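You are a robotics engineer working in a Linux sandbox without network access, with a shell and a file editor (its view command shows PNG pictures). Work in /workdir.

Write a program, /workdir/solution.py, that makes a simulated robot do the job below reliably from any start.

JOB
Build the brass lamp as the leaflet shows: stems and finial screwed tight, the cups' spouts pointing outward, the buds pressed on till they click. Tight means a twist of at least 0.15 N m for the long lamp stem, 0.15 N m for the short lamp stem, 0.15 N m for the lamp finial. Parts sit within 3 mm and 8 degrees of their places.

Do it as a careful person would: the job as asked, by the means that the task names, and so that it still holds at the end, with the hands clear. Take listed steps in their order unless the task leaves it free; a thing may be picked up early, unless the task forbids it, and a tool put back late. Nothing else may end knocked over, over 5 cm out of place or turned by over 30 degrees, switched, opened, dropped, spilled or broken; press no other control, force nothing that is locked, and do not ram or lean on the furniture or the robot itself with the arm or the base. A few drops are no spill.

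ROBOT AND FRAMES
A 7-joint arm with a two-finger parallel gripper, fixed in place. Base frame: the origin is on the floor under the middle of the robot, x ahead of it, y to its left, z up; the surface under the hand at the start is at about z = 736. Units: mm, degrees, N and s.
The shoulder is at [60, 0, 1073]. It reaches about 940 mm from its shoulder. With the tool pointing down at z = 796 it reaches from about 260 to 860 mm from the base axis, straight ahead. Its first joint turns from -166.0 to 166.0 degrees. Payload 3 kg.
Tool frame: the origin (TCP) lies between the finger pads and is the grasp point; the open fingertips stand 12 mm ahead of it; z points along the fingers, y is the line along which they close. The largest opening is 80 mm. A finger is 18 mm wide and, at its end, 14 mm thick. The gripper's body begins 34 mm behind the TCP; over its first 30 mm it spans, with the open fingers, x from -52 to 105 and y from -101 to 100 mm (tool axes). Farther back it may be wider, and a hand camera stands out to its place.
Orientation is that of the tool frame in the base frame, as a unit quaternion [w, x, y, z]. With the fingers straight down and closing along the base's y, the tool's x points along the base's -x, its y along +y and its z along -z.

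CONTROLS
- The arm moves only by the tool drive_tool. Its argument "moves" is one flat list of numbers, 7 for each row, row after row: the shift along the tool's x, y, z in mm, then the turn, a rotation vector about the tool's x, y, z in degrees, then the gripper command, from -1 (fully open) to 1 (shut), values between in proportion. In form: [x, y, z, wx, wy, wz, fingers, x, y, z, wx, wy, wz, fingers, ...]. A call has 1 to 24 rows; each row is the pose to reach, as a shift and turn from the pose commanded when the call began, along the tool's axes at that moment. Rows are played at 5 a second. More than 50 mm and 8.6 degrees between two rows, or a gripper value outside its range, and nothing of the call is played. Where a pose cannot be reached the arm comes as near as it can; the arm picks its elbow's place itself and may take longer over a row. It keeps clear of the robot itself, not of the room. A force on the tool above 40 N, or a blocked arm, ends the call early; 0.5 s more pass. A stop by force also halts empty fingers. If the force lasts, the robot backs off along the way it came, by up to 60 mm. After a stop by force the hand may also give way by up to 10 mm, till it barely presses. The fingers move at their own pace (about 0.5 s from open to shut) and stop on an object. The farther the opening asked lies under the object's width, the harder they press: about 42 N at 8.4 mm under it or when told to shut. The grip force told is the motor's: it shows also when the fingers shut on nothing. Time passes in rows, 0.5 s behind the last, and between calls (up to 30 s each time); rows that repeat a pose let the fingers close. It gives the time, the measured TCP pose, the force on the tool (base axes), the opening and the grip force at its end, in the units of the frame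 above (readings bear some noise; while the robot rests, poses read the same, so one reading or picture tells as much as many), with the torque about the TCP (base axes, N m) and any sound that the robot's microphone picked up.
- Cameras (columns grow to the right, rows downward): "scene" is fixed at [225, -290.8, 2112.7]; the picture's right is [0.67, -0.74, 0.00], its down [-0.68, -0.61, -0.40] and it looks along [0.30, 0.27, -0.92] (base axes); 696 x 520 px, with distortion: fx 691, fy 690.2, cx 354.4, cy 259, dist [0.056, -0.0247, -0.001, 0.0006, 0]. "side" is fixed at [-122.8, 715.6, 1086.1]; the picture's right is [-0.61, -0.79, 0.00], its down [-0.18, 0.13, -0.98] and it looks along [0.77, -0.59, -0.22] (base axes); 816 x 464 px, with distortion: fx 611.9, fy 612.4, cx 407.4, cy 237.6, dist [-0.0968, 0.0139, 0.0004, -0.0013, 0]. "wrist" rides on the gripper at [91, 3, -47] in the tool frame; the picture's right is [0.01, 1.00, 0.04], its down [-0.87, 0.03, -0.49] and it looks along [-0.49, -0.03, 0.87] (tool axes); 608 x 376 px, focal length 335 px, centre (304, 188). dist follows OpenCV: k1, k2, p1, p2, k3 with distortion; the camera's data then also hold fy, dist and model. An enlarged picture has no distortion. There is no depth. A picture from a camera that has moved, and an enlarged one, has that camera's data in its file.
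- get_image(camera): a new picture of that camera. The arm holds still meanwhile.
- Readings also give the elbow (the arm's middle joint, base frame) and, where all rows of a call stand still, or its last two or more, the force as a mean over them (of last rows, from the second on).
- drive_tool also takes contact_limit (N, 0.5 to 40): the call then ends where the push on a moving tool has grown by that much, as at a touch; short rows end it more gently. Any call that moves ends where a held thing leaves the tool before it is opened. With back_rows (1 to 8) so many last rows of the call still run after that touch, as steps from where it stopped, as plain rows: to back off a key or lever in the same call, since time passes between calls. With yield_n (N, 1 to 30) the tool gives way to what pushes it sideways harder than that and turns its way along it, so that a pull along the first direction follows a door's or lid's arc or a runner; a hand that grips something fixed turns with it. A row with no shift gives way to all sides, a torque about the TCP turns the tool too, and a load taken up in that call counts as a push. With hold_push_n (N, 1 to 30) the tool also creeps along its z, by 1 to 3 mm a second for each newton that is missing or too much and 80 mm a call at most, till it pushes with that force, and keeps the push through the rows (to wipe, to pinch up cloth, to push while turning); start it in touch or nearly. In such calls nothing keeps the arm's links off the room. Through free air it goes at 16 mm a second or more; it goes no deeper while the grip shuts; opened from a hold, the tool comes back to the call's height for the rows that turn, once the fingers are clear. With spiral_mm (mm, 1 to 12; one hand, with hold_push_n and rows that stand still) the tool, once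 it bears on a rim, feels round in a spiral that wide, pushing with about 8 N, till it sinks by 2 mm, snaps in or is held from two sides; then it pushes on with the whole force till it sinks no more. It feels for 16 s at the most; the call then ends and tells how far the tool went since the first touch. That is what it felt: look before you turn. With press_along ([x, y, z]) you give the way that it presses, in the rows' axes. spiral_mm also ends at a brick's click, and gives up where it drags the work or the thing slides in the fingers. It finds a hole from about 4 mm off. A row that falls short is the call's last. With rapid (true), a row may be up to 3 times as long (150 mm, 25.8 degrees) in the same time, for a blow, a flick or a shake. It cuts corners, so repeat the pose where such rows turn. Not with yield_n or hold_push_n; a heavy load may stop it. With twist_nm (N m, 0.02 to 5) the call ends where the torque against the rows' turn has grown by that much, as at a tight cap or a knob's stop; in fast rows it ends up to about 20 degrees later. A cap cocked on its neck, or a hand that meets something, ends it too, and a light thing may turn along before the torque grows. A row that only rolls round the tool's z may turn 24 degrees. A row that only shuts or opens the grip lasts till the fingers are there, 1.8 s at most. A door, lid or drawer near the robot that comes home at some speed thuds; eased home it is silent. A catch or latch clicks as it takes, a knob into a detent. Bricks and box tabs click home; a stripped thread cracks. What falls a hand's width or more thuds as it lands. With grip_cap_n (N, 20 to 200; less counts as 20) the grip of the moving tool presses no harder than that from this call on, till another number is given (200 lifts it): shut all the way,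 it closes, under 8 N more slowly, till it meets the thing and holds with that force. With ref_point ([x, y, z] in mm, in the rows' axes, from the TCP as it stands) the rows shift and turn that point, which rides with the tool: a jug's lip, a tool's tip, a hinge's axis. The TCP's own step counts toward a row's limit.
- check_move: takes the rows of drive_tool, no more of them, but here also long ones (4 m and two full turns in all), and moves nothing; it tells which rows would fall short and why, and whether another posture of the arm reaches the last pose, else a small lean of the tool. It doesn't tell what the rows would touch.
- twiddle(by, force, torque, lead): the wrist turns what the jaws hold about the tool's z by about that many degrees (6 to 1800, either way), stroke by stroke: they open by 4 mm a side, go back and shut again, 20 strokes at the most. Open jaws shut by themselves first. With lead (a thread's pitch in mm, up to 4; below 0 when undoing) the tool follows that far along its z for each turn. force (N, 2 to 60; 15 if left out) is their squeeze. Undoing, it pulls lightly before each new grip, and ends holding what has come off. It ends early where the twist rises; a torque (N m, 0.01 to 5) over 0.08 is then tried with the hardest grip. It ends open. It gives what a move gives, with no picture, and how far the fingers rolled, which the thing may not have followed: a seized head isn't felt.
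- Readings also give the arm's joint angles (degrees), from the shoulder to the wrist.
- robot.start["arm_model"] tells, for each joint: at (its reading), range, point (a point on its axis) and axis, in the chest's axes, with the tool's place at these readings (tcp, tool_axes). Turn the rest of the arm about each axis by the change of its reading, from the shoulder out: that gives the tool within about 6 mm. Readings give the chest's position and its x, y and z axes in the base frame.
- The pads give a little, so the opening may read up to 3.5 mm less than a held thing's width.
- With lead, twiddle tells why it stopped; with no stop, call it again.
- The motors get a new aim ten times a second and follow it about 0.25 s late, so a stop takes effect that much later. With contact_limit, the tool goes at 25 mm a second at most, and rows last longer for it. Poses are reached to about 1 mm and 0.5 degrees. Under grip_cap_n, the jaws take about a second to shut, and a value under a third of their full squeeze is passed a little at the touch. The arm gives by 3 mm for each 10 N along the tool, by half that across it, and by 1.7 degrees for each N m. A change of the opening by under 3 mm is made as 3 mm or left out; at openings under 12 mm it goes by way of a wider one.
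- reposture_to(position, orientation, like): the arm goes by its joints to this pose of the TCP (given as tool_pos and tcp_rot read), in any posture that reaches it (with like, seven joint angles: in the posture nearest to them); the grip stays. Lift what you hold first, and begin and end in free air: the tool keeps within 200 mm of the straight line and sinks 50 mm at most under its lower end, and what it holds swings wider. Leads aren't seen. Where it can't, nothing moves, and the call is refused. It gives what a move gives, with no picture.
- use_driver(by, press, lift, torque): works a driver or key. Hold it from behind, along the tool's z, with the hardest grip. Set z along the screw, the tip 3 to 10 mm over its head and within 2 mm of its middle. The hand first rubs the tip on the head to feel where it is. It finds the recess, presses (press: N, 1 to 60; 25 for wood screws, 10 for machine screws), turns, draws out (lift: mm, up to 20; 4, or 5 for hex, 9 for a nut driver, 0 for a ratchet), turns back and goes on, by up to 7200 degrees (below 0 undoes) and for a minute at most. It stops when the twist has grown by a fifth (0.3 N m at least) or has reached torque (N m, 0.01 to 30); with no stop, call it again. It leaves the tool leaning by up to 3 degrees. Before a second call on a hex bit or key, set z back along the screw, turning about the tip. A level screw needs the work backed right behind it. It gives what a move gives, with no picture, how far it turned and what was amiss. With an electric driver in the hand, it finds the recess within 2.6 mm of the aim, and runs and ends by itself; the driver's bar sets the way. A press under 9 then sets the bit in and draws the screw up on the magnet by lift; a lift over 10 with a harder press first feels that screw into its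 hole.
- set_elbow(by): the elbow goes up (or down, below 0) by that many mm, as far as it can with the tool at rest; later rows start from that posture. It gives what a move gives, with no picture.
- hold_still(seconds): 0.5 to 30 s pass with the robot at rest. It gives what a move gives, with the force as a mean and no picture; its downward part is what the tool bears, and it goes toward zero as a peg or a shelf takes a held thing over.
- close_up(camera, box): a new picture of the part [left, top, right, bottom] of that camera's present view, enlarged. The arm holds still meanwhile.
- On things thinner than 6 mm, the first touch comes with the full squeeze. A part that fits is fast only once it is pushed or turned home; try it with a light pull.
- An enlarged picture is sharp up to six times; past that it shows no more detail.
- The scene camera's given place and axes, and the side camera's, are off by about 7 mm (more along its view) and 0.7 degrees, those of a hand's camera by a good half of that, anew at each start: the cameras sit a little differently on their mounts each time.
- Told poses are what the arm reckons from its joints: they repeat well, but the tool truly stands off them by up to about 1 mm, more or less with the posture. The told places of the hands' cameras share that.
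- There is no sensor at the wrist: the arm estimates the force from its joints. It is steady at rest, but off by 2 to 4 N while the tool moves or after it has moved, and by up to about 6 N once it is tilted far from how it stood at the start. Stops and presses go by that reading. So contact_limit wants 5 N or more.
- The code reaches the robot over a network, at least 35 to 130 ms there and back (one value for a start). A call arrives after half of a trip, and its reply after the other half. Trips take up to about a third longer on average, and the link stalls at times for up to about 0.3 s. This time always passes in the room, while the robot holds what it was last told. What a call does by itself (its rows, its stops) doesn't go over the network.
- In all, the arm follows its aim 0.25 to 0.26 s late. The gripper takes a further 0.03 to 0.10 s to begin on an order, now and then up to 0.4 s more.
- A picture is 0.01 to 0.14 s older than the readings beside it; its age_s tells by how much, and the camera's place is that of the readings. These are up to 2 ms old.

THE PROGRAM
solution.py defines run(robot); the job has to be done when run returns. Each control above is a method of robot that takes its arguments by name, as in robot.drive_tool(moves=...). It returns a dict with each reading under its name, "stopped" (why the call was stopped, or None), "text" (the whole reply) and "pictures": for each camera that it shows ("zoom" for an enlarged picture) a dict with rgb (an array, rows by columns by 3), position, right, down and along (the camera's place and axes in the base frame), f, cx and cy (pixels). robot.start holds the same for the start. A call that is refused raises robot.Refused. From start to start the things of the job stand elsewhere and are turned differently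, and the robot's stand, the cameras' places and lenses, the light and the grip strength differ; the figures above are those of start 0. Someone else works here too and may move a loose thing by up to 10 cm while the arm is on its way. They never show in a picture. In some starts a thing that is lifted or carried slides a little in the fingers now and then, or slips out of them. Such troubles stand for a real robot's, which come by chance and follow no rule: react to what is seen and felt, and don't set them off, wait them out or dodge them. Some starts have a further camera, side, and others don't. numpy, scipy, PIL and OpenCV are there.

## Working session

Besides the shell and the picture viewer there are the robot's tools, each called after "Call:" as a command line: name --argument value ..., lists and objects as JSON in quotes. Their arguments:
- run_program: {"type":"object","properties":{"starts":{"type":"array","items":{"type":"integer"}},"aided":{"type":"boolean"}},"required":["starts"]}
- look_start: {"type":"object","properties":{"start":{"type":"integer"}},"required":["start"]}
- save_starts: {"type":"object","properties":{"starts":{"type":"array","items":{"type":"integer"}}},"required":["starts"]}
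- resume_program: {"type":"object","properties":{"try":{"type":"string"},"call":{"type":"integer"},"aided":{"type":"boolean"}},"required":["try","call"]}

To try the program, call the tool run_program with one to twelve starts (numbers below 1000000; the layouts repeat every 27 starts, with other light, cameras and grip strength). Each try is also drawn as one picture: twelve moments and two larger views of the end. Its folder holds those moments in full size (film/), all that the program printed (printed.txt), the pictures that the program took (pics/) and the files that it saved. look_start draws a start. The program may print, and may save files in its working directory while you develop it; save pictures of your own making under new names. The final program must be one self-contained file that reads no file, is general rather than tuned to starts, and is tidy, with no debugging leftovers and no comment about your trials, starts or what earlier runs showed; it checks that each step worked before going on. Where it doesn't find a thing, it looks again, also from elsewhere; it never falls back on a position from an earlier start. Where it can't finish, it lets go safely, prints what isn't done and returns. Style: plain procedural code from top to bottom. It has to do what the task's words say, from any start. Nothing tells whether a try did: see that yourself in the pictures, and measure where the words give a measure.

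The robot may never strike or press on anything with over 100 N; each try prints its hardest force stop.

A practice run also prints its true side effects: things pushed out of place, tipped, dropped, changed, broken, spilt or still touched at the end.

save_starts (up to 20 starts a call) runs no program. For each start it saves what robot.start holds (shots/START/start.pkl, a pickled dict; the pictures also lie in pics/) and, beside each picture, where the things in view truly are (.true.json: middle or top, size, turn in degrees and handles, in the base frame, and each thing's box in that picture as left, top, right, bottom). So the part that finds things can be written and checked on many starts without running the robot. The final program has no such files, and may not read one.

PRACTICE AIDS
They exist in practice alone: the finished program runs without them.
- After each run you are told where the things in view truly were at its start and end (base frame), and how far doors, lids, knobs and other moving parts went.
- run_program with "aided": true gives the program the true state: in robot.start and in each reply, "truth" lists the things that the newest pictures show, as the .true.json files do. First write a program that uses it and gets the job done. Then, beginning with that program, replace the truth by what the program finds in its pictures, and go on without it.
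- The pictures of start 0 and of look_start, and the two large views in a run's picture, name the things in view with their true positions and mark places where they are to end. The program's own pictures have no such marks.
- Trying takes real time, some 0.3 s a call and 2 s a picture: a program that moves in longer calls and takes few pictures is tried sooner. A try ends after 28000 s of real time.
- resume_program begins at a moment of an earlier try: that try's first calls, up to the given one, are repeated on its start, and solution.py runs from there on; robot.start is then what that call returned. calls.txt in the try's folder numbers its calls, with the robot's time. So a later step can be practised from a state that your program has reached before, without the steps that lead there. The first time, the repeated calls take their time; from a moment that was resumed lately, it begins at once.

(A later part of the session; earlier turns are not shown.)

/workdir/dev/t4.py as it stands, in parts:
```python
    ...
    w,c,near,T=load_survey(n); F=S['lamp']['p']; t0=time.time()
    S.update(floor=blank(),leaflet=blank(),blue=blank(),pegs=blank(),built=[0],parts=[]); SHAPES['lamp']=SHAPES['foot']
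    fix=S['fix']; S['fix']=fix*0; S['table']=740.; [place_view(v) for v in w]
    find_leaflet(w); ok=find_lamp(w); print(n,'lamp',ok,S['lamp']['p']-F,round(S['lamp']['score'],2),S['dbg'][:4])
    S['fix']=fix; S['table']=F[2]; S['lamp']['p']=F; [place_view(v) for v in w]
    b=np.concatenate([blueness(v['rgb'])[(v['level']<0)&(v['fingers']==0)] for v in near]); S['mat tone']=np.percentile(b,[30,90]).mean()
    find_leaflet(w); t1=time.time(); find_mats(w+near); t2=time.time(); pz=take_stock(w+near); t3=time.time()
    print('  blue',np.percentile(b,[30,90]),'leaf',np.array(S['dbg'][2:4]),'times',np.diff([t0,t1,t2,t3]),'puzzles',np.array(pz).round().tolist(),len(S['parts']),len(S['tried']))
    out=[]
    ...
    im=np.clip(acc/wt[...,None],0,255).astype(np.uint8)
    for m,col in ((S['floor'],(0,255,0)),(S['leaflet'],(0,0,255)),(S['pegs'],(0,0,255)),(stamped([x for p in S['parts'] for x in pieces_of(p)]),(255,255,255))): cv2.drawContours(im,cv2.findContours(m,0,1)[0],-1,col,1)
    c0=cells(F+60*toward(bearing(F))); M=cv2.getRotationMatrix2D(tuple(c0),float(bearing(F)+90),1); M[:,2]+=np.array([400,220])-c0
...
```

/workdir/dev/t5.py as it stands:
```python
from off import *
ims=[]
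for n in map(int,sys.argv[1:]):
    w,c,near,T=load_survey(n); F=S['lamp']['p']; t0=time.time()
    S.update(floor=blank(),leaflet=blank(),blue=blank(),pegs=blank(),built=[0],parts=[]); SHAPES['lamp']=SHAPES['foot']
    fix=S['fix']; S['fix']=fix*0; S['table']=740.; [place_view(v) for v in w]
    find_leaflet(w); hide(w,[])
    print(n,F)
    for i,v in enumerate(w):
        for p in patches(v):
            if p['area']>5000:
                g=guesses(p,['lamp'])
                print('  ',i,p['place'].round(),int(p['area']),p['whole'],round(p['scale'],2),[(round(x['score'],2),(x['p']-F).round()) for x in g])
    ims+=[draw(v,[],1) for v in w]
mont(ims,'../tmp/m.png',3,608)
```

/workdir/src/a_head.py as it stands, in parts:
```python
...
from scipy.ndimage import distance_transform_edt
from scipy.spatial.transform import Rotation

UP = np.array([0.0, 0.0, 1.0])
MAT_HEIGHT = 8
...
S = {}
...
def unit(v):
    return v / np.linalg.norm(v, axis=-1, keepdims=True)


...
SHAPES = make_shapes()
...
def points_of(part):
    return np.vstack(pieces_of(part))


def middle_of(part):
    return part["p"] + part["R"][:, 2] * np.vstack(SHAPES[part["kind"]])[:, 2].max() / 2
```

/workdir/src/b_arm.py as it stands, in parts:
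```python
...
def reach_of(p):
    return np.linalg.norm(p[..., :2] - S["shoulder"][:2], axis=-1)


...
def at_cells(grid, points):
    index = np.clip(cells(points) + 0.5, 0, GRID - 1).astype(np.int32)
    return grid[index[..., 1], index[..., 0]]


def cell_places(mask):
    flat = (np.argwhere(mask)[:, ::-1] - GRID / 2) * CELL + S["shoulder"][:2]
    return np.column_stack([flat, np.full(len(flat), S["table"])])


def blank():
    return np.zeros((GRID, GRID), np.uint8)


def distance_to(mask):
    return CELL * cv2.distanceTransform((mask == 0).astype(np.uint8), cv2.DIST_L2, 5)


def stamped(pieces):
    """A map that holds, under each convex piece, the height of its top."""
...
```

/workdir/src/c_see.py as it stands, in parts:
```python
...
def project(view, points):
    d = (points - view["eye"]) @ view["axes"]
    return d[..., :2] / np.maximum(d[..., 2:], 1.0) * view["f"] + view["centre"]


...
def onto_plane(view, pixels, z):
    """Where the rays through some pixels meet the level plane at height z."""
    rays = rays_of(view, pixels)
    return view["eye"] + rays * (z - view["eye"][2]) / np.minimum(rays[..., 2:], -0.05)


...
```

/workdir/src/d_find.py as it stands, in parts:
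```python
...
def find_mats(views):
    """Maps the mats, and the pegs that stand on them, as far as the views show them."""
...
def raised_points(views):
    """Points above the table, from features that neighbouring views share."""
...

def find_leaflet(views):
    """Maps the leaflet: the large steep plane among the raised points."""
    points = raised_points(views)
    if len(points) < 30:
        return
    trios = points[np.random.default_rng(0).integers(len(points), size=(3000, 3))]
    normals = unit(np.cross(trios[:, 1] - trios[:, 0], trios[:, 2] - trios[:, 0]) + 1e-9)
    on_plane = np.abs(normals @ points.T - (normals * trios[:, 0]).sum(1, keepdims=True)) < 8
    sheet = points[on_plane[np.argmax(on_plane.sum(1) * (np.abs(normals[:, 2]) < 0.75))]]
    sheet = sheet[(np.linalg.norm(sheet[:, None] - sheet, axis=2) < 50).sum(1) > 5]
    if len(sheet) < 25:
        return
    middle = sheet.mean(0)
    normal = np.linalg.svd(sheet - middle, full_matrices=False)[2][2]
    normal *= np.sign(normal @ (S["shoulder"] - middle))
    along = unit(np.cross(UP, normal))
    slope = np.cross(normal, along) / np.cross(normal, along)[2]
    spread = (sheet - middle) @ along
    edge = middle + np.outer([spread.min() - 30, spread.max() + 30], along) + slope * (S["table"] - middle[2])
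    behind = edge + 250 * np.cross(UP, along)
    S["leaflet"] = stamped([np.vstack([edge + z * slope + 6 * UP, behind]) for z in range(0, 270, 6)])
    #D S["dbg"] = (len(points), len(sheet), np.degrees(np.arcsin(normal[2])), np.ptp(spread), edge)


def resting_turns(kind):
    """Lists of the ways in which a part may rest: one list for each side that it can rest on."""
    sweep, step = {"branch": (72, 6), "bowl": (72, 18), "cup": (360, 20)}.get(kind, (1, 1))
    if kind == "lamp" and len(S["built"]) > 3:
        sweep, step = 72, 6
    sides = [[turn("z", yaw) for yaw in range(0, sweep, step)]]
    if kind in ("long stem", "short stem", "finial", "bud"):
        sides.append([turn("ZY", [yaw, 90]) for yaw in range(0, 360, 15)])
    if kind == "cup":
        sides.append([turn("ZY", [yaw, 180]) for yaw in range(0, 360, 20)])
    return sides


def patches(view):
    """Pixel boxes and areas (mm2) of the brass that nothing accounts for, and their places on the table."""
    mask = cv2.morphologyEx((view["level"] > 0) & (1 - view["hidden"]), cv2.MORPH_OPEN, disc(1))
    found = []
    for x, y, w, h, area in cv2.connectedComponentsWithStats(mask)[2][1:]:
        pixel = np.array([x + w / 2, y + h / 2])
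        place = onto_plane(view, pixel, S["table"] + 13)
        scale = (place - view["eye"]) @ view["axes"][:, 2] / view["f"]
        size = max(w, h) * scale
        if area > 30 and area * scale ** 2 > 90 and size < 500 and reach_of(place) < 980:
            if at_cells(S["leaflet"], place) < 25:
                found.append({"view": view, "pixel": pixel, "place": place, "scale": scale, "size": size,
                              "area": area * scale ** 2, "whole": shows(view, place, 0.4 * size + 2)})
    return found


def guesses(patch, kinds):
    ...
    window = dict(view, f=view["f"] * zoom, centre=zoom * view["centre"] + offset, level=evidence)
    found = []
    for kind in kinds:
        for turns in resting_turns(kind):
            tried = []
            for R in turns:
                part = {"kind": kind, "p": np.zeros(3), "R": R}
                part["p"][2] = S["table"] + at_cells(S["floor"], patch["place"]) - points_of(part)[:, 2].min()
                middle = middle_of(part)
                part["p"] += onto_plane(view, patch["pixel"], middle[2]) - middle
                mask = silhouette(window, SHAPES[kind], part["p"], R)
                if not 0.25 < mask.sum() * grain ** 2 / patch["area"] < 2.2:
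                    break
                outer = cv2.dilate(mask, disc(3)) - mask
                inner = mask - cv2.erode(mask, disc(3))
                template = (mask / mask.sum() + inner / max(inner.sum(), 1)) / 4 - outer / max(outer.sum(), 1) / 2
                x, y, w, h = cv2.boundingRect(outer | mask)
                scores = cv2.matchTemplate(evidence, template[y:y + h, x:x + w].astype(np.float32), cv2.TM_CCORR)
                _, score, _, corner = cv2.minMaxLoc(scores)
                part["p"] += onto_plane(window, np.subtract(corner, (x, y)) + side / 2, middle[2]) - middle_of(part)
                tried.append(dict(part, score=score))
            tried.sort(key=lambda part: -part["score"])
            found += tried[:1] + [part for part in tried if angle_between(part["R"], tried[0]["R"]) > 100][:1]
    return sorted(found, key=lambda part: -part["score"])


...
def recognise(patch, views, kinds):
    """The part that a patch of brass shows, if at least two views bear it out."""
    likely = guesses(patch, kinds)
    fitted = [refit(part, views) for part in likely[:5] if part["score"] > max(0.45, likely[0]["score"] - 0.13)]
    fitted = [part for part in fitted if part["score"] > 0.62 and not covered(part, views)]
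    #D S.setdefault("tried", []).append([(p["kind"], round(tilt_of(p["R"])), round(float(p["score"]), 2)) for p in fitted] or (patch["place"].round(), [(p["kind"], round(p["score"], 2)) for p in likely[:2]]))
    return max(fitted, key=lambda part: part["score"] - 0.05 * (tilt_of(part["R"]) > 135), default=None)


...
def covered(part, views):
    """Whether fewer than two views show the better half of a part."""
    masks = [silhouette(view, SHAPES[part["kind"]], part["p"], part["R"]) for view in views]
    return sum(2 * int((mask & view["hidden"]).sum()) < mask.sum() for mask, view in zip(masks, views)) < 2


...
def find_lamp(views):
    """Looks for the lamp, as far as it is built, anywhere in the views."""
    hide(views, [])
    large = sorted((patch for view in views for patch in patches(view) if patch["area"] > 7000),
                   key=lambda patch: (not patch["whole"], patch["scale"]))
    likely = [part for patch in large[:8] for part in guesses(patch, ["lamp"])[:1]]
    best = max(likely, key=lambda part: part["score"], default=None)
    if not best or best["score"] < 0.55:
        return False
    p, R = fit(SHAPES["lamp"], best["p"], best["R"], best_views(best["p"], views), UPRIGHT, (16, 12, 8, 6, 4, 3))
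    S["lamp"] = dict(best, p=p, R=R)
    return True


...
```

View /workdir/tmp/m.png

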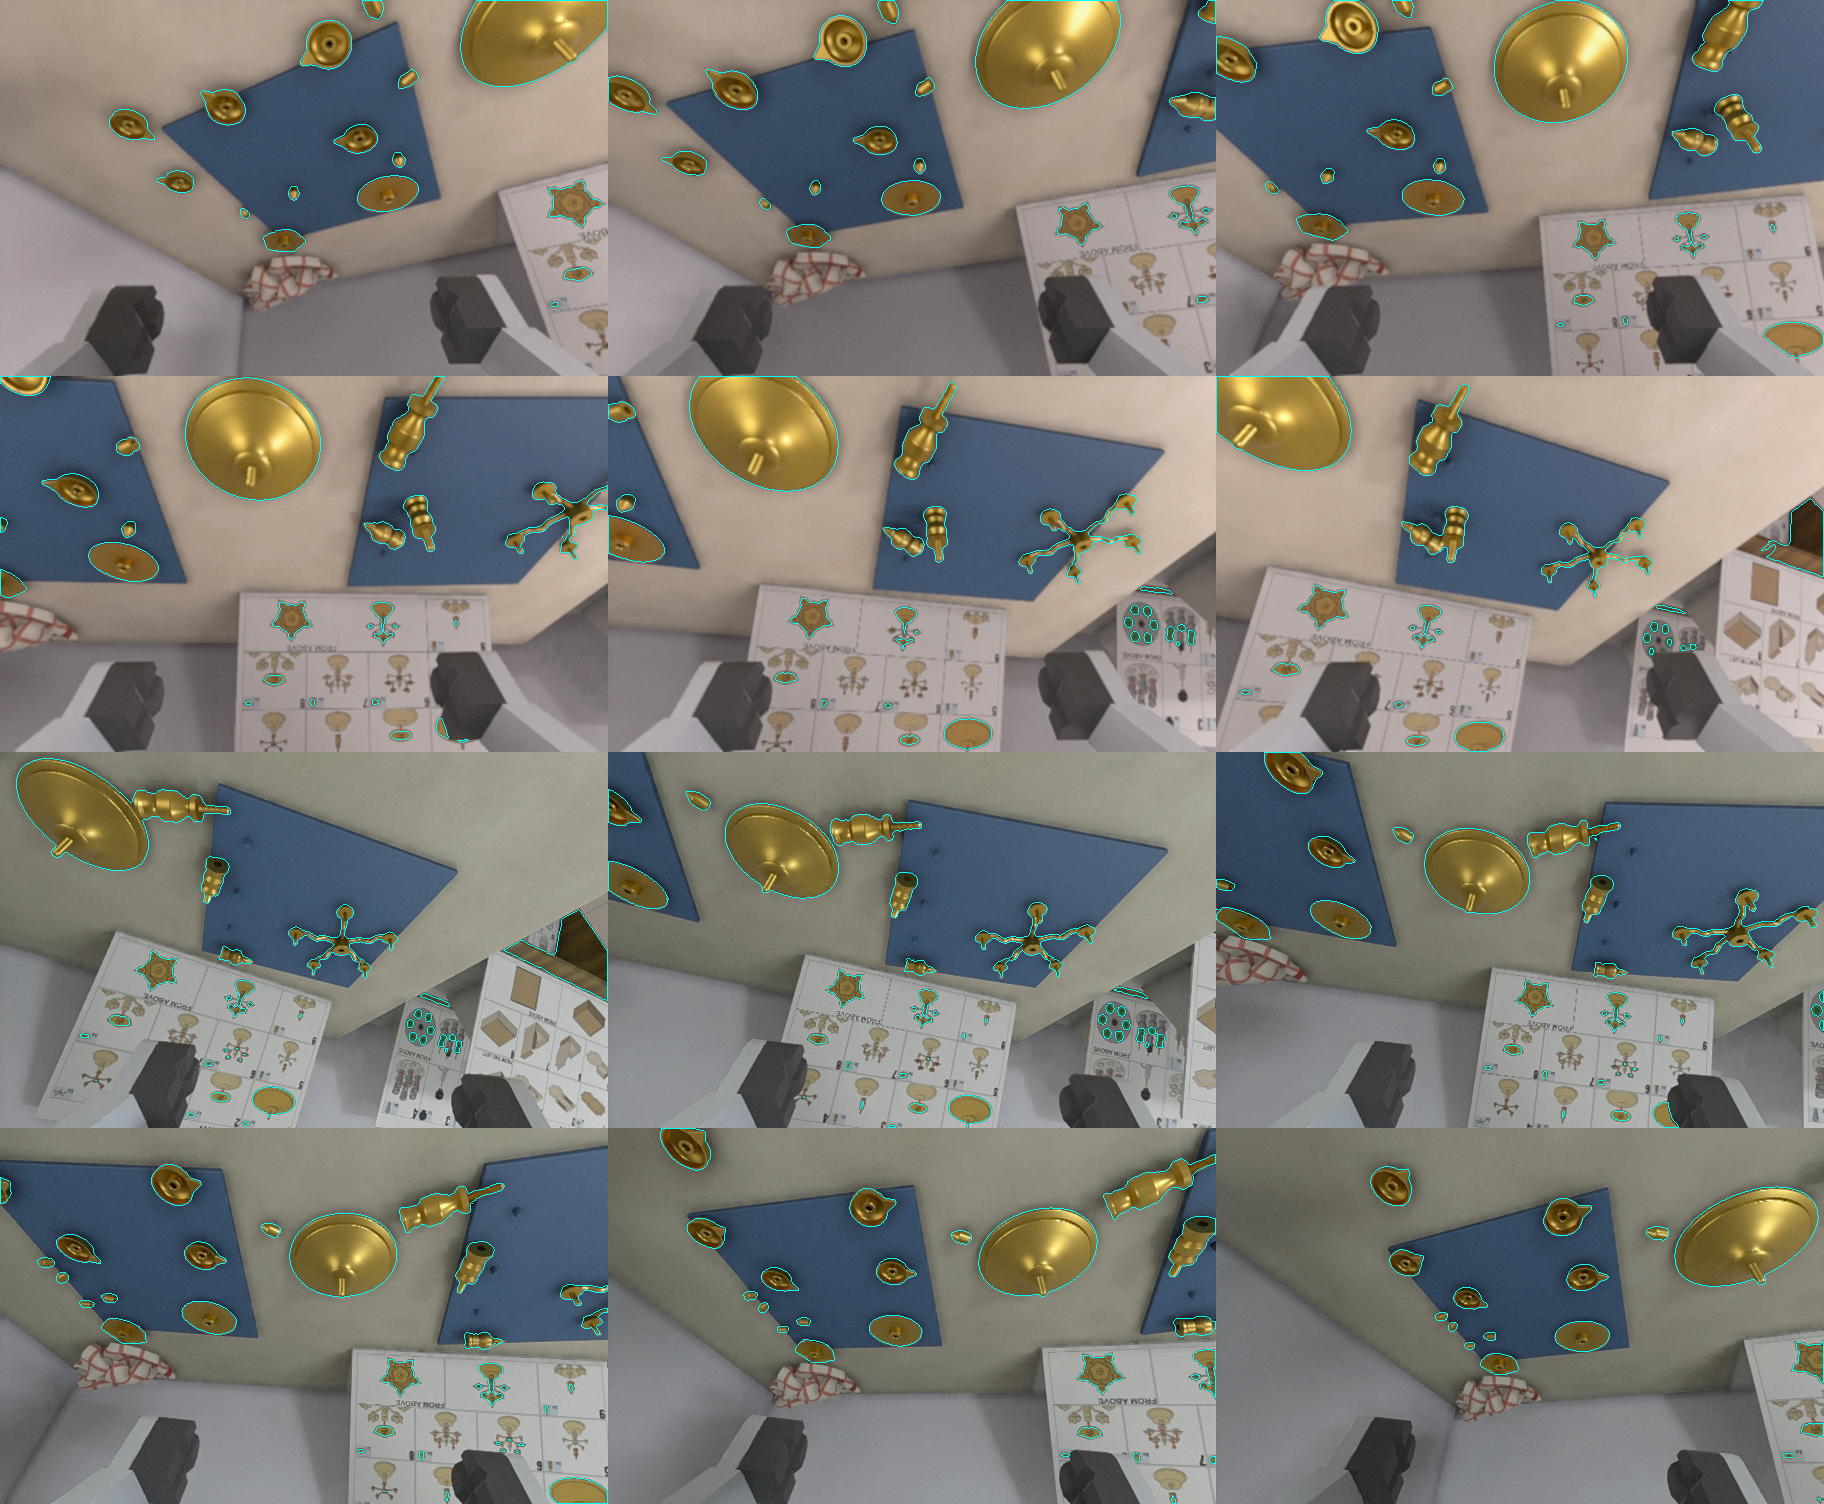

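```bash
cd /workdir && python3 - <<'E'
import re
f='src/d_find.py'; t=open(f).read()
a=t.index('def find_leaflet'); b=t.index('def resting_turns')
t=t[:a]+'''def steep_sheet(points):
    """Which of the points make up the largest unbroken steep plane among them."""
    trios = points[np.random.default_rng(0).integers(len(points), size=(3000, 3))]
    normals = unit(np.cross(trios[:, 1] - trios[:, 0], trios[:, 2] - trios[:, 0]) + 1e-9)
    on_plane = np.abs(normals @ points.T - (normals * trios[:, 0]).sum(1, keepdims=True)) < 8
    members = np.flatnonzero(on_plane[np.argmax(on_plane.sum(1) * (np.abs(normals[:, 2]) < 0.75))])
    apart = np.linalg.norm(points[members, None] - points[members], axis=2)
    dense = (apart < 50).sum(1) > 5
    groups = connected_components((apart < 95) & dense & dense[:, None])[1]
    return members[groups == np.bincount(groups).argmax()]


def find_leaflets(views):
    """Maps the leaflets that lean behind and beside the mats."""
    points = raised_points(views)
    slices = []
    #D S["dbg"] = []
    while len(points) > 40:
        members = steep_sheet(points)
        sheet, points = points[members], np.delete(points, members, 0)
        if len(sheet) < 40:
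            break
        middle = sheet.mean(0)
        normal = np.linalg.svd(sheet - middle, full_matrices=False)[2][2]
        normal *= np.sign(normal @ (S["shoulder"] - middle))
        along = unit(np.cross(UP, normal))
        slope = np.cross(normal, along) / np.cross(normal, along)[2]
        spread = (sheet - middle) @ along
        edge = middle + np.outer([spread.min() - 30, spread.max() + 30], along) + slope * (S["table"] - middle[2])
        behind = edge + 250 * np.cross(UP, along)
        #D S["dbg"].append((len(sheet), round(np.degrees(np.arcsin(normal[2]))), round(np.ptp(spread)), round(sheet[:, 2].max() - S["table"])))
        if np.ptp(spread) > 120 and abs(normal[2]) < 0.75:
            top = sheet[:, 2].max() - S["table"] + 80
            slices += [np.vstack([edge + z * slope + 6 * UP, behind]) for z in np.arange(0, top, 6)]
    S["leaflets"] = stamped(slices)


'''+t[b:]
t=t.replace('''        if area > 30 and area * scale ** 2 > 90 and size < 500 and reach_of(place) < 980:
            if at_cells(S["leaflet"], place) < 25:''','''        if area > 30 and area * scale ** 2 > 90 and size < 500 and reach_of(place) < 1000:
            if at_cells(S["leaflets"], place) < 25 and at_cells(S["off mats"], place) < S["search"]:''')
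t=t.replace('''                part["p"] += onto_plane(view, patch["pixel"], middle[2]) - middle
''','''                part["p"] += onto_plane(view, patch["pixel"], middle[2]) - middle
                pixels = project(view, points_of(part))
                part["p"] += middle_of(part) - onto_plane(view, (pixels.min(0) + pixels.max(0)) / 2, middle[2])
''')
t=t.replace('''                part["p"] += onto_plane(window, np.subtract(corner, (x, y)) + side / 2, middle[2]) - middle_of(part)
''','''                middle = middle_of(part)
                part["p"] += onto_plane(window, project(window, middle) + corner - (x, y), middle[2]) - middle
''')
t=t.replace('''    fitted = [part for part in fitted if part["score"] > 0.62 and not covered(part, views)]
''','''    fitted = [part for part in fitted if part["score"] > 0.62 and not covered(part, views)
              and -4 < points_of(part)[:, 2].min() - S["table"] < MAT_HEIGHT + 8]
''')
open(f,'w').write(t)
f='src/a_head.py'; t=open(f).read()
t=t.replace('from scipy.spatial.transform','from scipy.sparse.csgraph import connected_components\nfrom scipy.spatial.transform')
open(f,'w').write(t)
f='dev/t4.py'; t=open(f).read()
t=t.replace("find_leaflet(","find_leaflets(").replace("leaflet=blank()","leaflets=blank(),search=150").replace("S['leaflet']","S['leaflets']").replace("SHAPES['lamp']=SHAPES['foot']","SHAPES['lamp']=SHAPES['foot']; S['off mats']=blank()")
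t=t.replace("find_mats(w+near);","find_mats(w+near); S['off mats']=distance_to(stamped([cell_places(S['floor'])]));").replace("np.array(S['dbg'][2:4])","S['dbg']")
open(f,'w').write(t)
E
cd dev && python3 t4.py 2 4 7 18 21 24
```

```text
2 lamp True [1.68 2.54 2.9 ] 0.92 [(367, 29, 425, 221)]
  blue [-0.17  0.77] leaf [(367, 30, 440, 215)] times [0.69 1.02 3.64] puzzles [[975.0, 40.0, 754.0]] 16 17
   bran 0.88 d7 t0/0; long 0.87 d1 t90/90; shor 0.88 d2 t92/92; dish 0.95 d2 t0/0; cup 0.90 d5 t0/0; bowl 0.90 d1 t2/0; cup 0.90 d5 t0/0; fini 0.79 d1 t90/90; cup 0.92 d6 t0/0; cup 0.86 d6 t0/0; cup 0.90 d6 t0/0; bud 0.94 d2 t90/90; bud 0.95 d2 t90/90; bud 0.91 d1 t90/90; bud 0.86 d3 t105/90; bud 0.93 d28 t90/90
4 lamp True [ 1.26 -1.7  -0.58] 0.91 [(438, 31, 429, 230)]
  blue [-0.26  0.62] leaf [(438, 30, 405, 234)] times [0.62 0.9  4.12] puzzles [[-10.0, 862.0, 751.0], [157.0, 982.0, 751.0], [-15.0, 827.0, 751.0]] 16 19
   shor 0.89 d1 t0/0; bran 0.83 d7 t0/0; long 0.88 d1 t89/90; dish 0.96 d1 t0/0; bowl 0.89 d1 t0/0; cup 0.93 d4 t0/0; cup 0.94 d7 t0/0; cup 0.91 d5 t0/0; cup 0.92 d5 t0/0; cup 0.93 d5 t0/0; fini 0.90 d1 t89/90; bud 0.93 d39 t90/90; bud 0.98 d1 t90/90; bud 0.94 d1 t90/90; bud 0.90 d1 t0/0; bud 0.92 d1 t90/90
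7 lamp True [ 0.31 -2.31 -2.5 ] 0.83 [(488, 30, 414, 209), (80, 51, 188, 69)]
  blue [-0.28  0.67] leaf [(493, 29, 414, 212), (90, 52, 189, 72)] times [0.8  1.08 3.87] puzzles [] 16 16
   bran 0.86 d7 t0/0; long 0.88 d2 t90/90; dish 0.94 d2 t0/0; shor 0.84 d2 t0/0; fini 0.89 d2 t89/90; cup 0.92 d6 t0/0; cup 0.91 d5 t0/0; bowl 0.83 d1 t0/0; cup 0.84 d5 t19/21; cup 0.92 d5 t0/0; cup 0.91 d6 t0/0; bud 0.89 d2 t10/0; bud 0.90 d1 t90/90; bud 0.93 d0 t90/90; bud 0.89 d102 t90/0; bud 0.88 d2 t11/0
18 lamp True [ 0.76  4.36 -2.2 ] 0.66 [(405, 30, 414, 208)]
  blue [-0.08  0.82] leaf [(403, 31, 412, 199)] times [0.66 1.18 3.18] puzzles [] 16 16
   bran 0.85 d7 t0/0; dish 0.93 d2 t0/0; long 0.78 d1 t91/90; shor 0.83 d2 t92/92; bowl 0.91 d2 t0/0; cup 0.85 d6 t0/0; cup 0.86 d4 t0/0; fini 0.88 d2 t89/90; cup 0.85 d6 t0/0; cup 0.86 d5 t0/0; cup 0.87 d6 t0/0; bud 0.89 d0 t90/90; bud 0.93 d1 t90/90; bud 0.88 d30 t90/90; bud 0.84 d3 t9/0; bud 0.93 d1 t90/90Traceback (most recent call last):
  File "/workdir/dev/t4.py", line 7, in <module>
    find_leaflets(w); ok=find_lamp(w); print(n,'lamp',ok,S['lamp']['p']-F,round(S['lamp']['score'],2),S['dbg'][:4])
                                                                                ~~~~~~~~~^^^^^^^^^
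KeyError: 'score'
```

View /workdir/tmp/m.png

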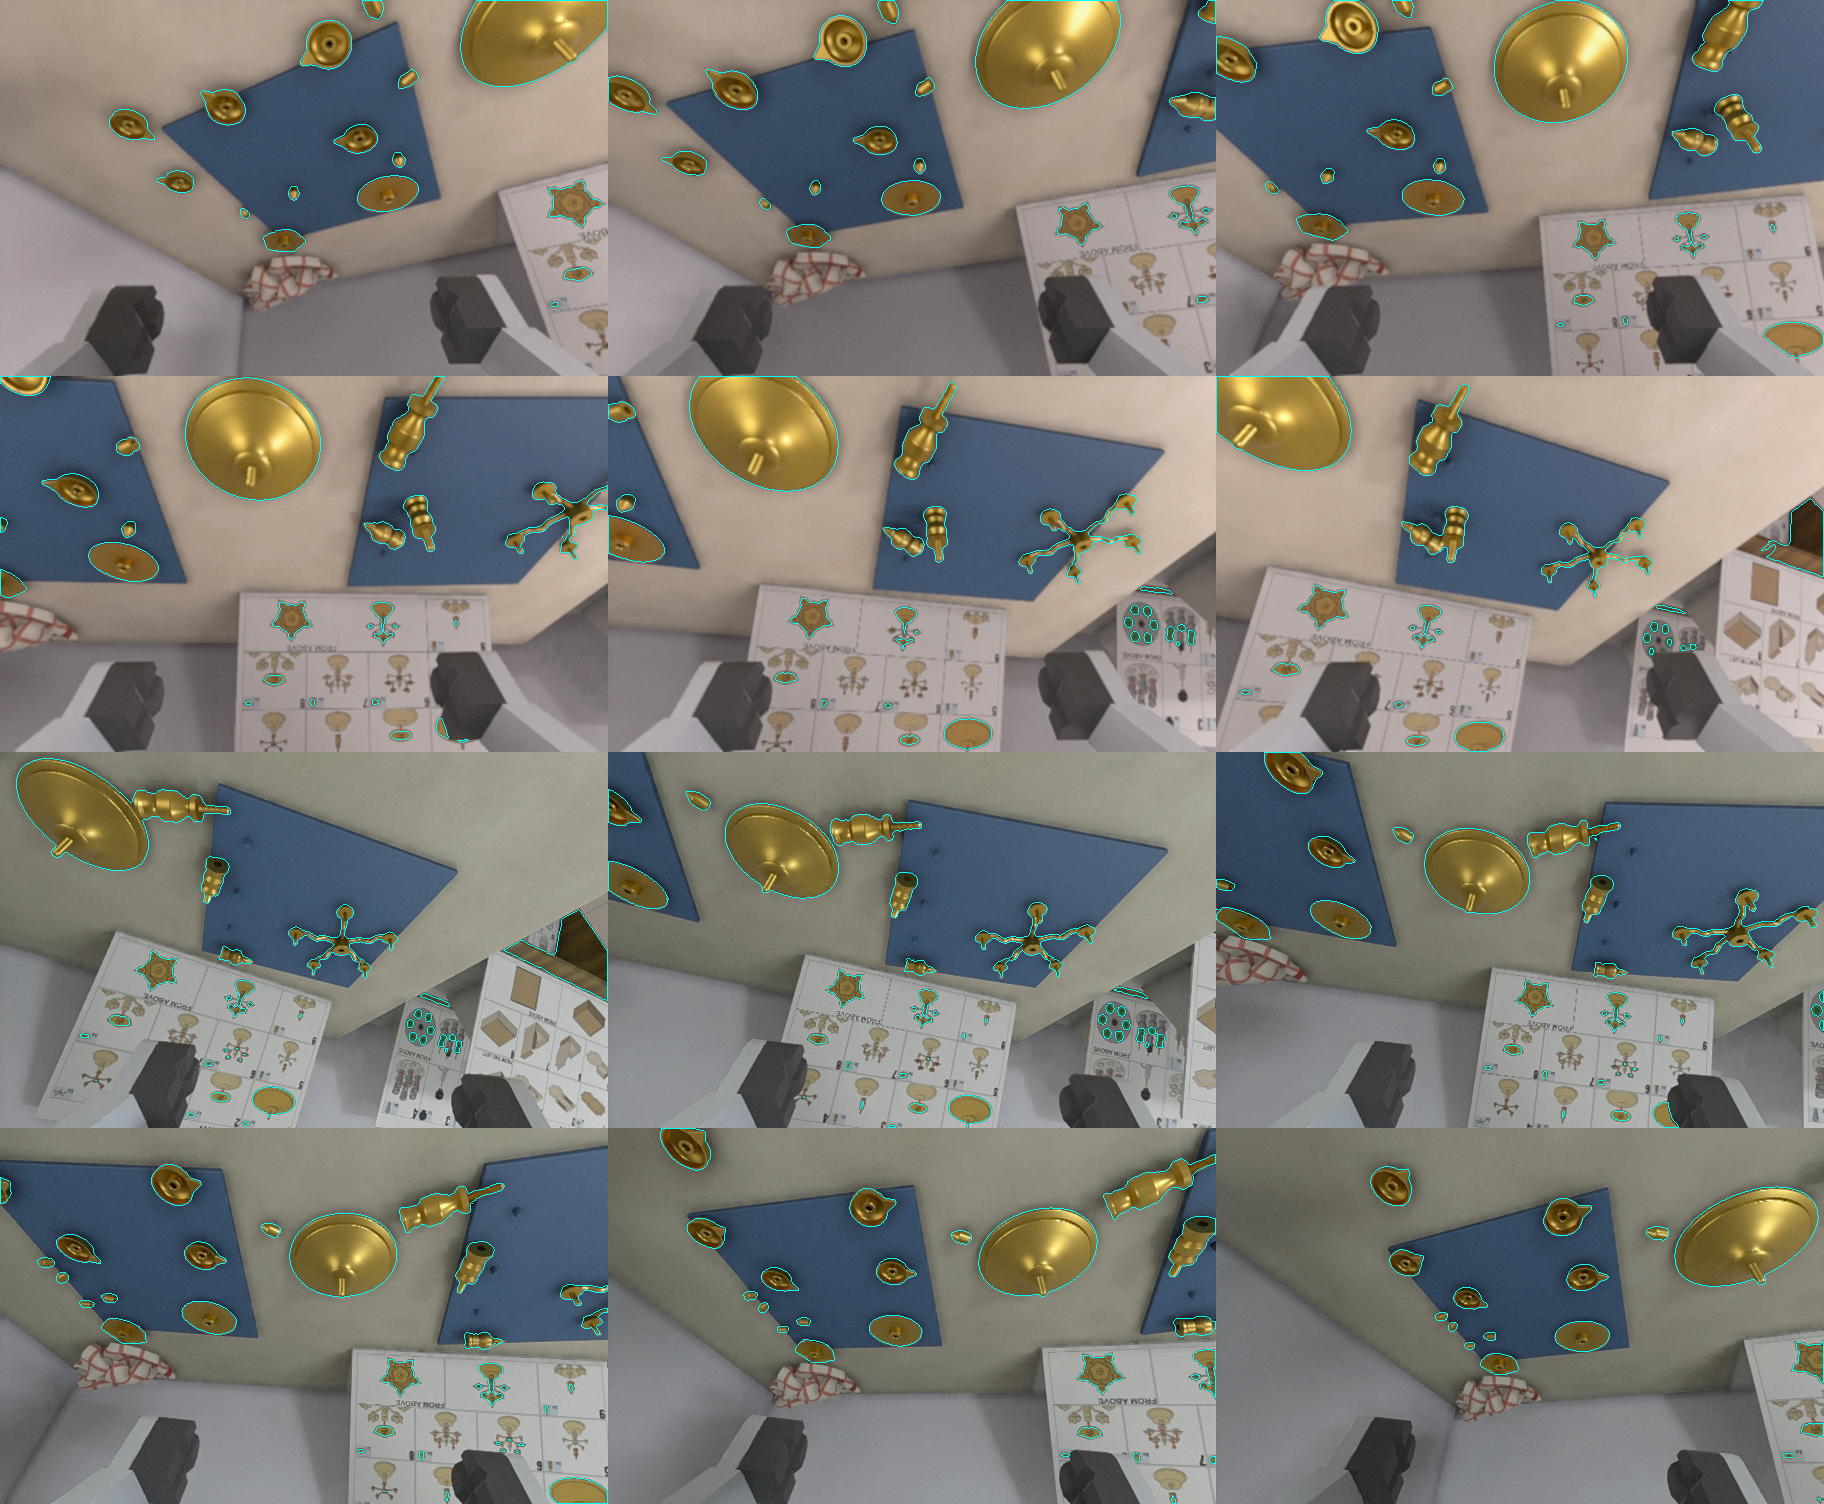

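```bash
cd /workdir/dev && sed -i "s/find_leaflet(/find_leaflets(/; s/leaflet=blank()/leaflets=blank(),search=150/; s/SHAPES\['lamp'\]=SHAPES\['foot'\]/SHAPES['lamp']=SHAPES['foot']; S['off mats']=blank()/; s/,3,608/,3,400/" t5.py && python3 t5.py 21 18
```

```text
21 [535.94 184.29 737.82]
   1 [554. 195. 753.] 8240 False 0.87 [(0.44, array([ 9.,  4., -0.]))]
   2 [540. 189. 753.] 10341 False 0.9 [(0.51, array([ 5.,  3., -0.]))]
   3 [538. 188. 753.] 10463 False 0.91 [(0.55, array([ 2.,  3., -0.]))]
   4 [547. 190. 753.] 8943 False 0.91 [(0.5, array([ 4.,  7., -0.]))]
   5 [326. 784. 753.] 10539 True 1.4 [(0.21, array([-200.,  600.,   -0.]))]
18 [584.85  41.77 748.82]
   1 [610.  51. 753.] 9343 False 0.91 [(0.42, array([ 18.,   7., -11.]))]
   2 [587.  47. 753.] 12153 False 0.92 [(0.52, array([ 12.,   6., -11.]))]
   3 [579.  44. 753.] 12566 False 0.91 [(0.66, array([  7.,   3., -11.]))]
   4 [586.  41. 753.] 12261 False 0.88 [(0.6, array([  8.,   3., -11.]))]
```

```bash
cd /workdir && sed -i 's/best\["score"\] < 0.55/best["score"] < 0.45/' src/d_find.py && cd dev && python3 t4.py 2 4 7 18 21 24 | tail -6; cd ..; grep -h -E "twiddle|hold_push|twist" runs/01[0-2]_start0/log.txt | cut -c1-520 | head -30; python3 - <<'E'
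import json
for n in (0,27,1,28):
    T=json.load(open(f'/workdir/shots/{n}/pics/000_scene.true.json')); T=T['things'] if isinstance(T,dict) else T
    print(n,[(t['name'][-6:],t['centre'][:2],t['tilt']) for t in sorted(T,key=lambda t:t['name'])])
E
```

```text
21 lamp True [-1.06  1.53 -0.27] 0.55 [(255, 30, 404, 204)]
  blue [-0.2   0.68] leaf [(288, 30, 446, 205)] times [0.61 1.01 3.2 ] puzzles [[451.0, -123.0, 751.0], [396.0, 721.0, 751.0]] 15 17
   bran 0.91 d7 t0/0; dish 0.94 d1 t0/0; long 0.92 d1 t90/90; bowl 0.91 d1 t0/0; cup 0.91 d6 t0/0; fini 0.91 d1 t89/90; cup 0.91 d6 t0/0; shor 0.92 d0 t0/0; cup 0.89 d5 t0/0; cup 0.89 d7 t175/0; bud 0.93 d1 t90/90; bud 0.88 d127 t90/90; bud 0.85 d0 t0/0; bud 0.87 d1 t0/0; bud 0.92 d1 t0/0
24 lamp True [-5.19  1.87  0.97] 0.92 [(528, 31, 429, 235)]
  blue [-0.13  0.82] leaf [(525, 30, 399, 235), (55, 67, 217, 37)] times [0.68 1.12 3.48] puzzles [] 16 16
   bran 0.88 d7 t0/0; dish 0.95 d2 t0/0; long 0.86 d1 t91/90; shor 0.90 d1 t92/92; bowl 0.91 d1 t0/0; cup 0.68 d6 t0/0; fini 0.91 d2 t90/90; cup 0.91 d6 t0/0; cup 0.93 d6 t0/0; cup 0.94 d5 t0/0; cup 0.88 d6 t0/0; bud 0.96 d1 t90/90; bud 0.88 d1 t90/90; bud 0.88 d1 t90/90; bud 0.91 d1 t90/90; bud 0.83 d79 t90/90
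  #163 drive_tool hold_push_n=10 spiral_mm=3 n=5 to=[0.0,0.0,0.0,0.0,0.0,0.0,1.0] -> stopped=stopped in row 5: it sank and bears again,or is held from two sides; the commanded pose is now the measured one t=199.6 p=[644.6,100.8,857.5] F=[-0.9,-1.5,-0.8] mF=[-3.13,-0.11,5.35] T=[0.34,-0.23,-0.02] op=24.6 gf=41.9 q=[46,31,-37,116,29,40,-19] the tool went since the first touch=[-2.4,-0.9,-6.7]
  #171 drive_tool twist_nm=0.3 n=7 to=[-0.0,-0.0,0.5,-0.0,-0.0,140.0,1.0] -> t=206.7 p=[646.3,99.5,857.1] F=[2.6,-1.6,1.1] T=[0.28,-0.11,0.03] op=24.6 gf=42.4 q=[40,29,-31,117,24,38,-46]
  #172 drive_tool twist_nm=0.3 n=7 to=[0.0,0.0,0.5,-0.0,0.0,140.0,1.0] -> t=208.7 p=[644.2,97.7,856.4] F=[-3.5,-8.5,1.4] T=[0.36,0.06,0.01] op=24.6 gf=41.7 q=[61,42,-55,115,47,48,80]
  #179 drive_tool twist_nm=0.3 n=7 to=[-0.0,-0.0,0.5,0.0,0.0,140.0,1.0] -> t=218.9 p=[644.3,100.4,855.7] F=[-1.1,-6.3,3.0] T=[0.45,-0.09,-0.12] op=24.6 gf=41.7 q=[39,29,-30,117,23,38,-45]
  #180 drive_tool twist_nm=0.3 n=7 to=[0.0,0.0,0.5,0.0,-0.0,140.0,1.0] -> t=222.1 p=[644.6,100.8,854.8] F=[-2.1,-4.2,1.5] T=[0.53,0.0,-0.04] op=24.6 gf=41.2 q=[61,42,-54,114,46,48,80]
  #187 drive_tool twist_nm=0.3 n=7 to=[-0.0,-0.0,0.5,0.0,-0.0,140.0,1.0] -> t=231.5 p=[644.9,101.3,854.7] F=[0.6,-2.2,0.6] T=[0.54,0.48,0.12] op=25.1 gf=41.8 q=[39,29,-30,117,23,39,-45]
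  #188 drive_tool twist_nm=0.3 n=7 to=[0.0,0.0,0.5,0.0,-0.0,140.0,1.0] -> t=233.5 p=[644.5,100.7,854.1] F=[-0.7,-7.2,1.3] T=[0.48,-0.18,-0.03] op=25.1 gf=42.3 q=[61,42,-54,115,47,48,80]
  #195 drive_tool twist_nm=0.3 n=7 to=[-0.0,-0.0,0.5,-0.0,0.0,140.0,1.0] -> t=242.1 p=[644.6,101.3,853.4] F=[-3.7,-1.2,1.4] T=[0.4,-0.26,-0.08] op=24.6 gf=42.4 q=[40,30,-31,117,24,38,-46]
  #196 drive_tool twist_nm=0.3 n=7 to=[0.0,0.0,0.5,0.0,-0.0,140.0,1.0] -> t=244.9 p=[644.6,101.0,852.5] F=[-2.3,-2.2,2.2] T=[0.3,-0.09,-0.11] op=24.6 gf=41.9 q=[61,42,-54,114,47,48,80]
  #203 drive_tool twist_nm=0.3 n=7 to=[-0.0,-0.0,0.5,0.0,0.0,140.0,1.0] -> t=253.8 p=[644.7,101.6,852.7] F=[1.5,-2.7,2.4] T=[0.36,0.1,-0.03] op=24.6 gf=41.9 q=[40,30,-31,117,25,39,-46]
  #204 drive_tool twist_nm=0.3 n=7 to=[0.0,0.0,0.5,0.0,-0.0,140.0,1.0] -> t=256.2 p=[644.6,101.1,851.7] F=[-0.7,-0.7,1.4] T=[0.2,0.12,-0.06] op=24.6 gf=42.3 q=[61,42,-54,114,47,48,80]
  #211 drive_tool twist_nm=0.3 n=7 to=[-0.0,-0.0,0.5,-0.0,0.0,140.0,1.0] -> stopped=stopped in row 6: the torque grew by the amount asked; the commanded pose is now the measured one t=264.7 p=[644.9,101.0,852.2] F=[-1.4,-2.1,3.7] T=[0.41,-0.1,-0.19] op=24.6 gf=41.7 q=[29,27,-19,117,15,36,-104]
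  #226 twiddle by=1800 lead=1.25 torque=0.25 -> t=431.2 p=[645.4,101.1,913.9] F=[-2.2,-0.4,0.6] mF=[-1.63,-0.95,0.32] T=[0.23,0.0,-0.18] op=36.5 gf=0.2 q=[41,22,-33,117,18,44,118] stops so far=3,the hardest at 49 N fingers rolled=1030.0 strokes=7
  #228 twiddle by=1800 lead=1.25 torque=0.25 -> stopped=the twist at the wrist rose to the torque asked for t=477.3 p=[645.4,100.7,911.6] F=[-1.9,-0.8,2.0] mF=[-1.94,-0.83,1.99] T=[0.34,-0.31,-0.06] op=37.0 gf=0.1 q=[13,19,-3,117,2,42,-24] stops so far=3,the hardest at 49 N fingers rolled=414.0 strokes=5
  #266 drive_tool hold_push_n=8 spiral_mm=3 n=5 to=[0.0,0.0,0.0,0.0,0.0,0.0,1.0] -> t=540.7 p=[590.7,142.2,886.2] F=[-0.9,-3.8,-14.5] mF=[-0.26,-3.12,-12.76] T=[0.33,-0.17,0.08] op=5.1 gf=41.7 q=[7,16,7,127,-4,36,51] the tool went since the first touch=[0.9,1.3,-0.1] stops so far=13,the hardest at 144 N
  #298 drive_tool hold_push_n=10 n=7 to=[0.0,0.0,0.0,0.0,0.0,0.0,1.0] -> t=573.6 p=[595.0,145.7,929.5] F=[-5.4,-1.8,9.3] mF=[-5.4,-1.76,9.24] T=[0.29,-0.27,-0.11] op=13.5 gf=42.3 q=[7,11,7,126,-3,40,51] stops so far=18,the hardest at 144 N
  #301 drive_tool hold_push_n=15 n=7 to=[0.0,0.0,0.0,0.0,0.0,0.0,1.0] -> t=575.8 p=[595.0,145.7,929.4] F=[-7.6,-2.3,15.5] mF=[-7.21,-2.14,14.47] T=[0.25,-0.21,-0.13] op=13.5 gf=42.0 q=[7,11,7,126,-3,40,51] stops so far=18,the hardest at 144 N
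  #304 drive_tool hold_push_n=20 n=7 to=[0.0,0.0,0.0,0.0,0.0,0.0,1.0] -> t=578.0 p=[595.1,145.8,929.4] F=[-8.9,-2.5,19.4] mF=[-8.8,-2.51,19.1] T=[0.2,-0.19,-0.15] op=13.5 gf=42.3 q=[7,11,7,126,-3,40,51] stops so far=18,the hardest at 144 N
  #307 drive_tool hold_push_n=25 n=7 to=[0.0,0.0,0.0,0.0,0.0,0.0,1.0] -> t=580.2 p=[595.1,145.8,929.4] F=[-11.0,-3.0,25.6] mF=[-10.75,-2.99,24.68] T=[0.15,-0.14,-0.19] op=13.5 gf=42.2 q=[8,12,7,126,-3,40,51] stops so far=18,the hardest at 144 N
  #310 drive_tool hold_push_n=30 n=7 to=[0.0,0.0,0.0,0.0,0.0,0.0,1.0] -> t=582.6 p=[595.2,145.8,929.4] F=[-12.3,-3.4,29.6] mF=[-12.19,-3.35,29.16] T=[0.12,-0.11,-0.21] op=13.5 gf=42.1 q=[8,12,7,126,-3,40,51] stops so far=18,the hardest at 144 N
  #269 drive_tool hold_push_n=8 spiral_mm=3 n=5 to=[0.0,0.0,0.0,0.0,0.0,0.0,1.0] -> stopped=stopped in row 5: it sank and bears again,or is held from two sides; the commanded pose is now the measured one t=523.3 p=[576.1,79.2,879.1] F=[-4.4,-2.0,1.1] mF=[-2.31,-1.7,6.68] T=[0.43,-0.4,-0.12] op=37.0 gf=42.2 q=[8,13,0,133,0,33,-6] the tool went since the first touch=[-1.1,-2.8,-19.0] stops so far=3,the hardest at 49 N
  #301 drive_tool hold_push_n=10 n=7 to=[0.0,0.0,0.0,0.0,0.0,0.0,1.0] -> t=552.0 p=[577.2,81.0,893.4] F=[-0.8,-2.8,10.6] mF=[-1.01,-3.16,9.2] T=[0.43,-0.25,-0.03] op=13.5 gf=41.9 q=[6,11,2,132,-1,35,-6] stops so far=3,the hardest at 49 N
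  #304 drive_tool hold_push_n=15 n=7 to=[0.0,0.0,0.0,0.0,0.0,0.0,1.0] -> t=554.2 p=[577.2,80.6,892.3] F=[-1.8,-2.1,14.5] mF=[-1.39,-2.45,13.48] T=[0.3,-0.18,-0.03] op=13.5 gf=42.1 q=[6,11,2,132,-1,34,-6] heard=snap stops so far=3,the hardest at 49 N
  #307 drive_tool hold_push_n=20 n=7 to=[0.0,0.0,0.0,0.0,0.0,0.0,1.0] -> t=556.4 p=[577.2,80.7,892.3] F=[-4.4,-2.7,21.2] mF=[-3.77,-2.53,19.73] T=[0.3,-0.14,-0.05] op=13.5 gf=42.2 q=[6,11,2,132,-1,34,-6] stops so far=3,the hardest at 49 N
  #310 drive_tool hold_push_n=25 n=7 to=[0.0,0.0,0.0,0.0,0.0,0.0,1.0] -> t=558.6 p=[577.3,80.7,891.9] F=[-4.6,-2.2,24.6] mF=[-4.76,-2.32,24.21] T=[0.24,-0.05,-0.05] op=13.5 gf=42.3 q=[6,12,2,132,0,35,-6] stops so far=3,the hardest at 49 N
  #313 drive_tool hold_push_n=30 n=7 to=[0.0,0.0,0.0,0.0,0.0,0.0,1.0] -> t=560.8 p=[577.9,80.9,888.7] F=[-7.2,-4.7,29.6] mF=[-5.95,-4.43,27.63] T=[0.45,-0.15,0.0] op=13.5 gf=41.7 q=[6,12,2,132,0,34,-6] stops so far=3,the hardest at 49 N
0 [('branch', [628.0, 423.0], 0), ('l bowl', [803.0, -221.0], 0), ('mp bud', [672.0, -14.0], 90), ('mp bud', [717.0, -111.0], 0), ('mp bud', [862.0, -280.0], 90), ('mp bud', [735.0, -298.0], 90), ('finial', [775.0, 283.0], 90), ('p foot', [646.0, 102.0], 0), ('p stem', [543.0, 286.0], 90), ('p dish', [790.0, -85.0], 0), ('p stem', [599.0, 241.0], 0), ('il cup', [496.0, -113.0], 0), ('il cup', [467.0, -192.0], 0), ('il cup', [538.0, -302.0], 0), ('il cup', [647.0, -67.0], 0), ('il cup', [652.0, -237.0], 0)]
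27 [('branch', [628.0, 423.0], 0), ('l bowl', [803.0, -221.0], 0), ('mp bud', [672.0, -14.0], 90), ('mp bud', [717.0, -111.0], 0), ('mp bud', [862.0, -280.0], 90), ('mp bud', [735.0, -298.0], 90), ('finial', [775.0, 283.0], 90), ('p foot', [646.0, 102.0], 0), ('p stem', [543.0, 286.0], 90), ('p dish', [790.0, -85.0], 0), ('p stem', [599.0, 241.0], 0), ('il cup', [496.0, -113.0], 0), ('il cup', [467.0, -192.0], 0), ('il cup', [538.0, -302.0], 0), ('il cup', [647.0, -67.0], 0), ('il cup', [652.0, -237.0], 0)]
1 [('branch', [565.0, 337.0], 0), ('l bowl', [830.0, -277.0], 0), ('mp bud', [690.0, -278.0], 90), ('mp bud', [585.0, -38.0], 90), ('mp bud', [720.0, -171.0], 0), ('mp bud', [733.0, -219.0], 0), ('finial', [764.0, 82.0], 90), ('p foot', [601.0, 64.0], 0), ('p stem', [507.0, 188.0], 90), ('p dish', [773.0, -84.0], 0), ('p stem', [607.0, 235.0], 0), ('il cup', [538.0, -145.0], 0), ('il cup', [491.0, -244.0], 0), ('il cup', [506.0, -347.0], 0), ('il cup', [620.0, -151.0], 0), ('il cup', [709.0, -374.0], 0)]
28 [('branch', [565.0, 337.0], 0), ('l bowl', [830.0, -277.0], 0), ('mp bud', [690.0, -278.0], 90), ('mp bud', [585.0, -38.0], 90), ('mp bud', [720.0, -171.0], 0), ('mp bud', [733.0, -219.0], 0), ('finial', [764.0, 82.0], 90), ('p foot', [601.0, 64.0], 0), ('p stem', [507.0, 188.0], 90), ('p dish', [773.0, -84.0], 0), ('p stem', [607.0, 235.0], 0), ('il cup', [538.0, -145.0], 0), ('il cup', [491.0, -244.0], 0), ('il cup', [506.0, -347.0], 0), ('il cup', [620.0, -151.0], 0), ('il cup', [709.0, -374.0], 0)]
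```

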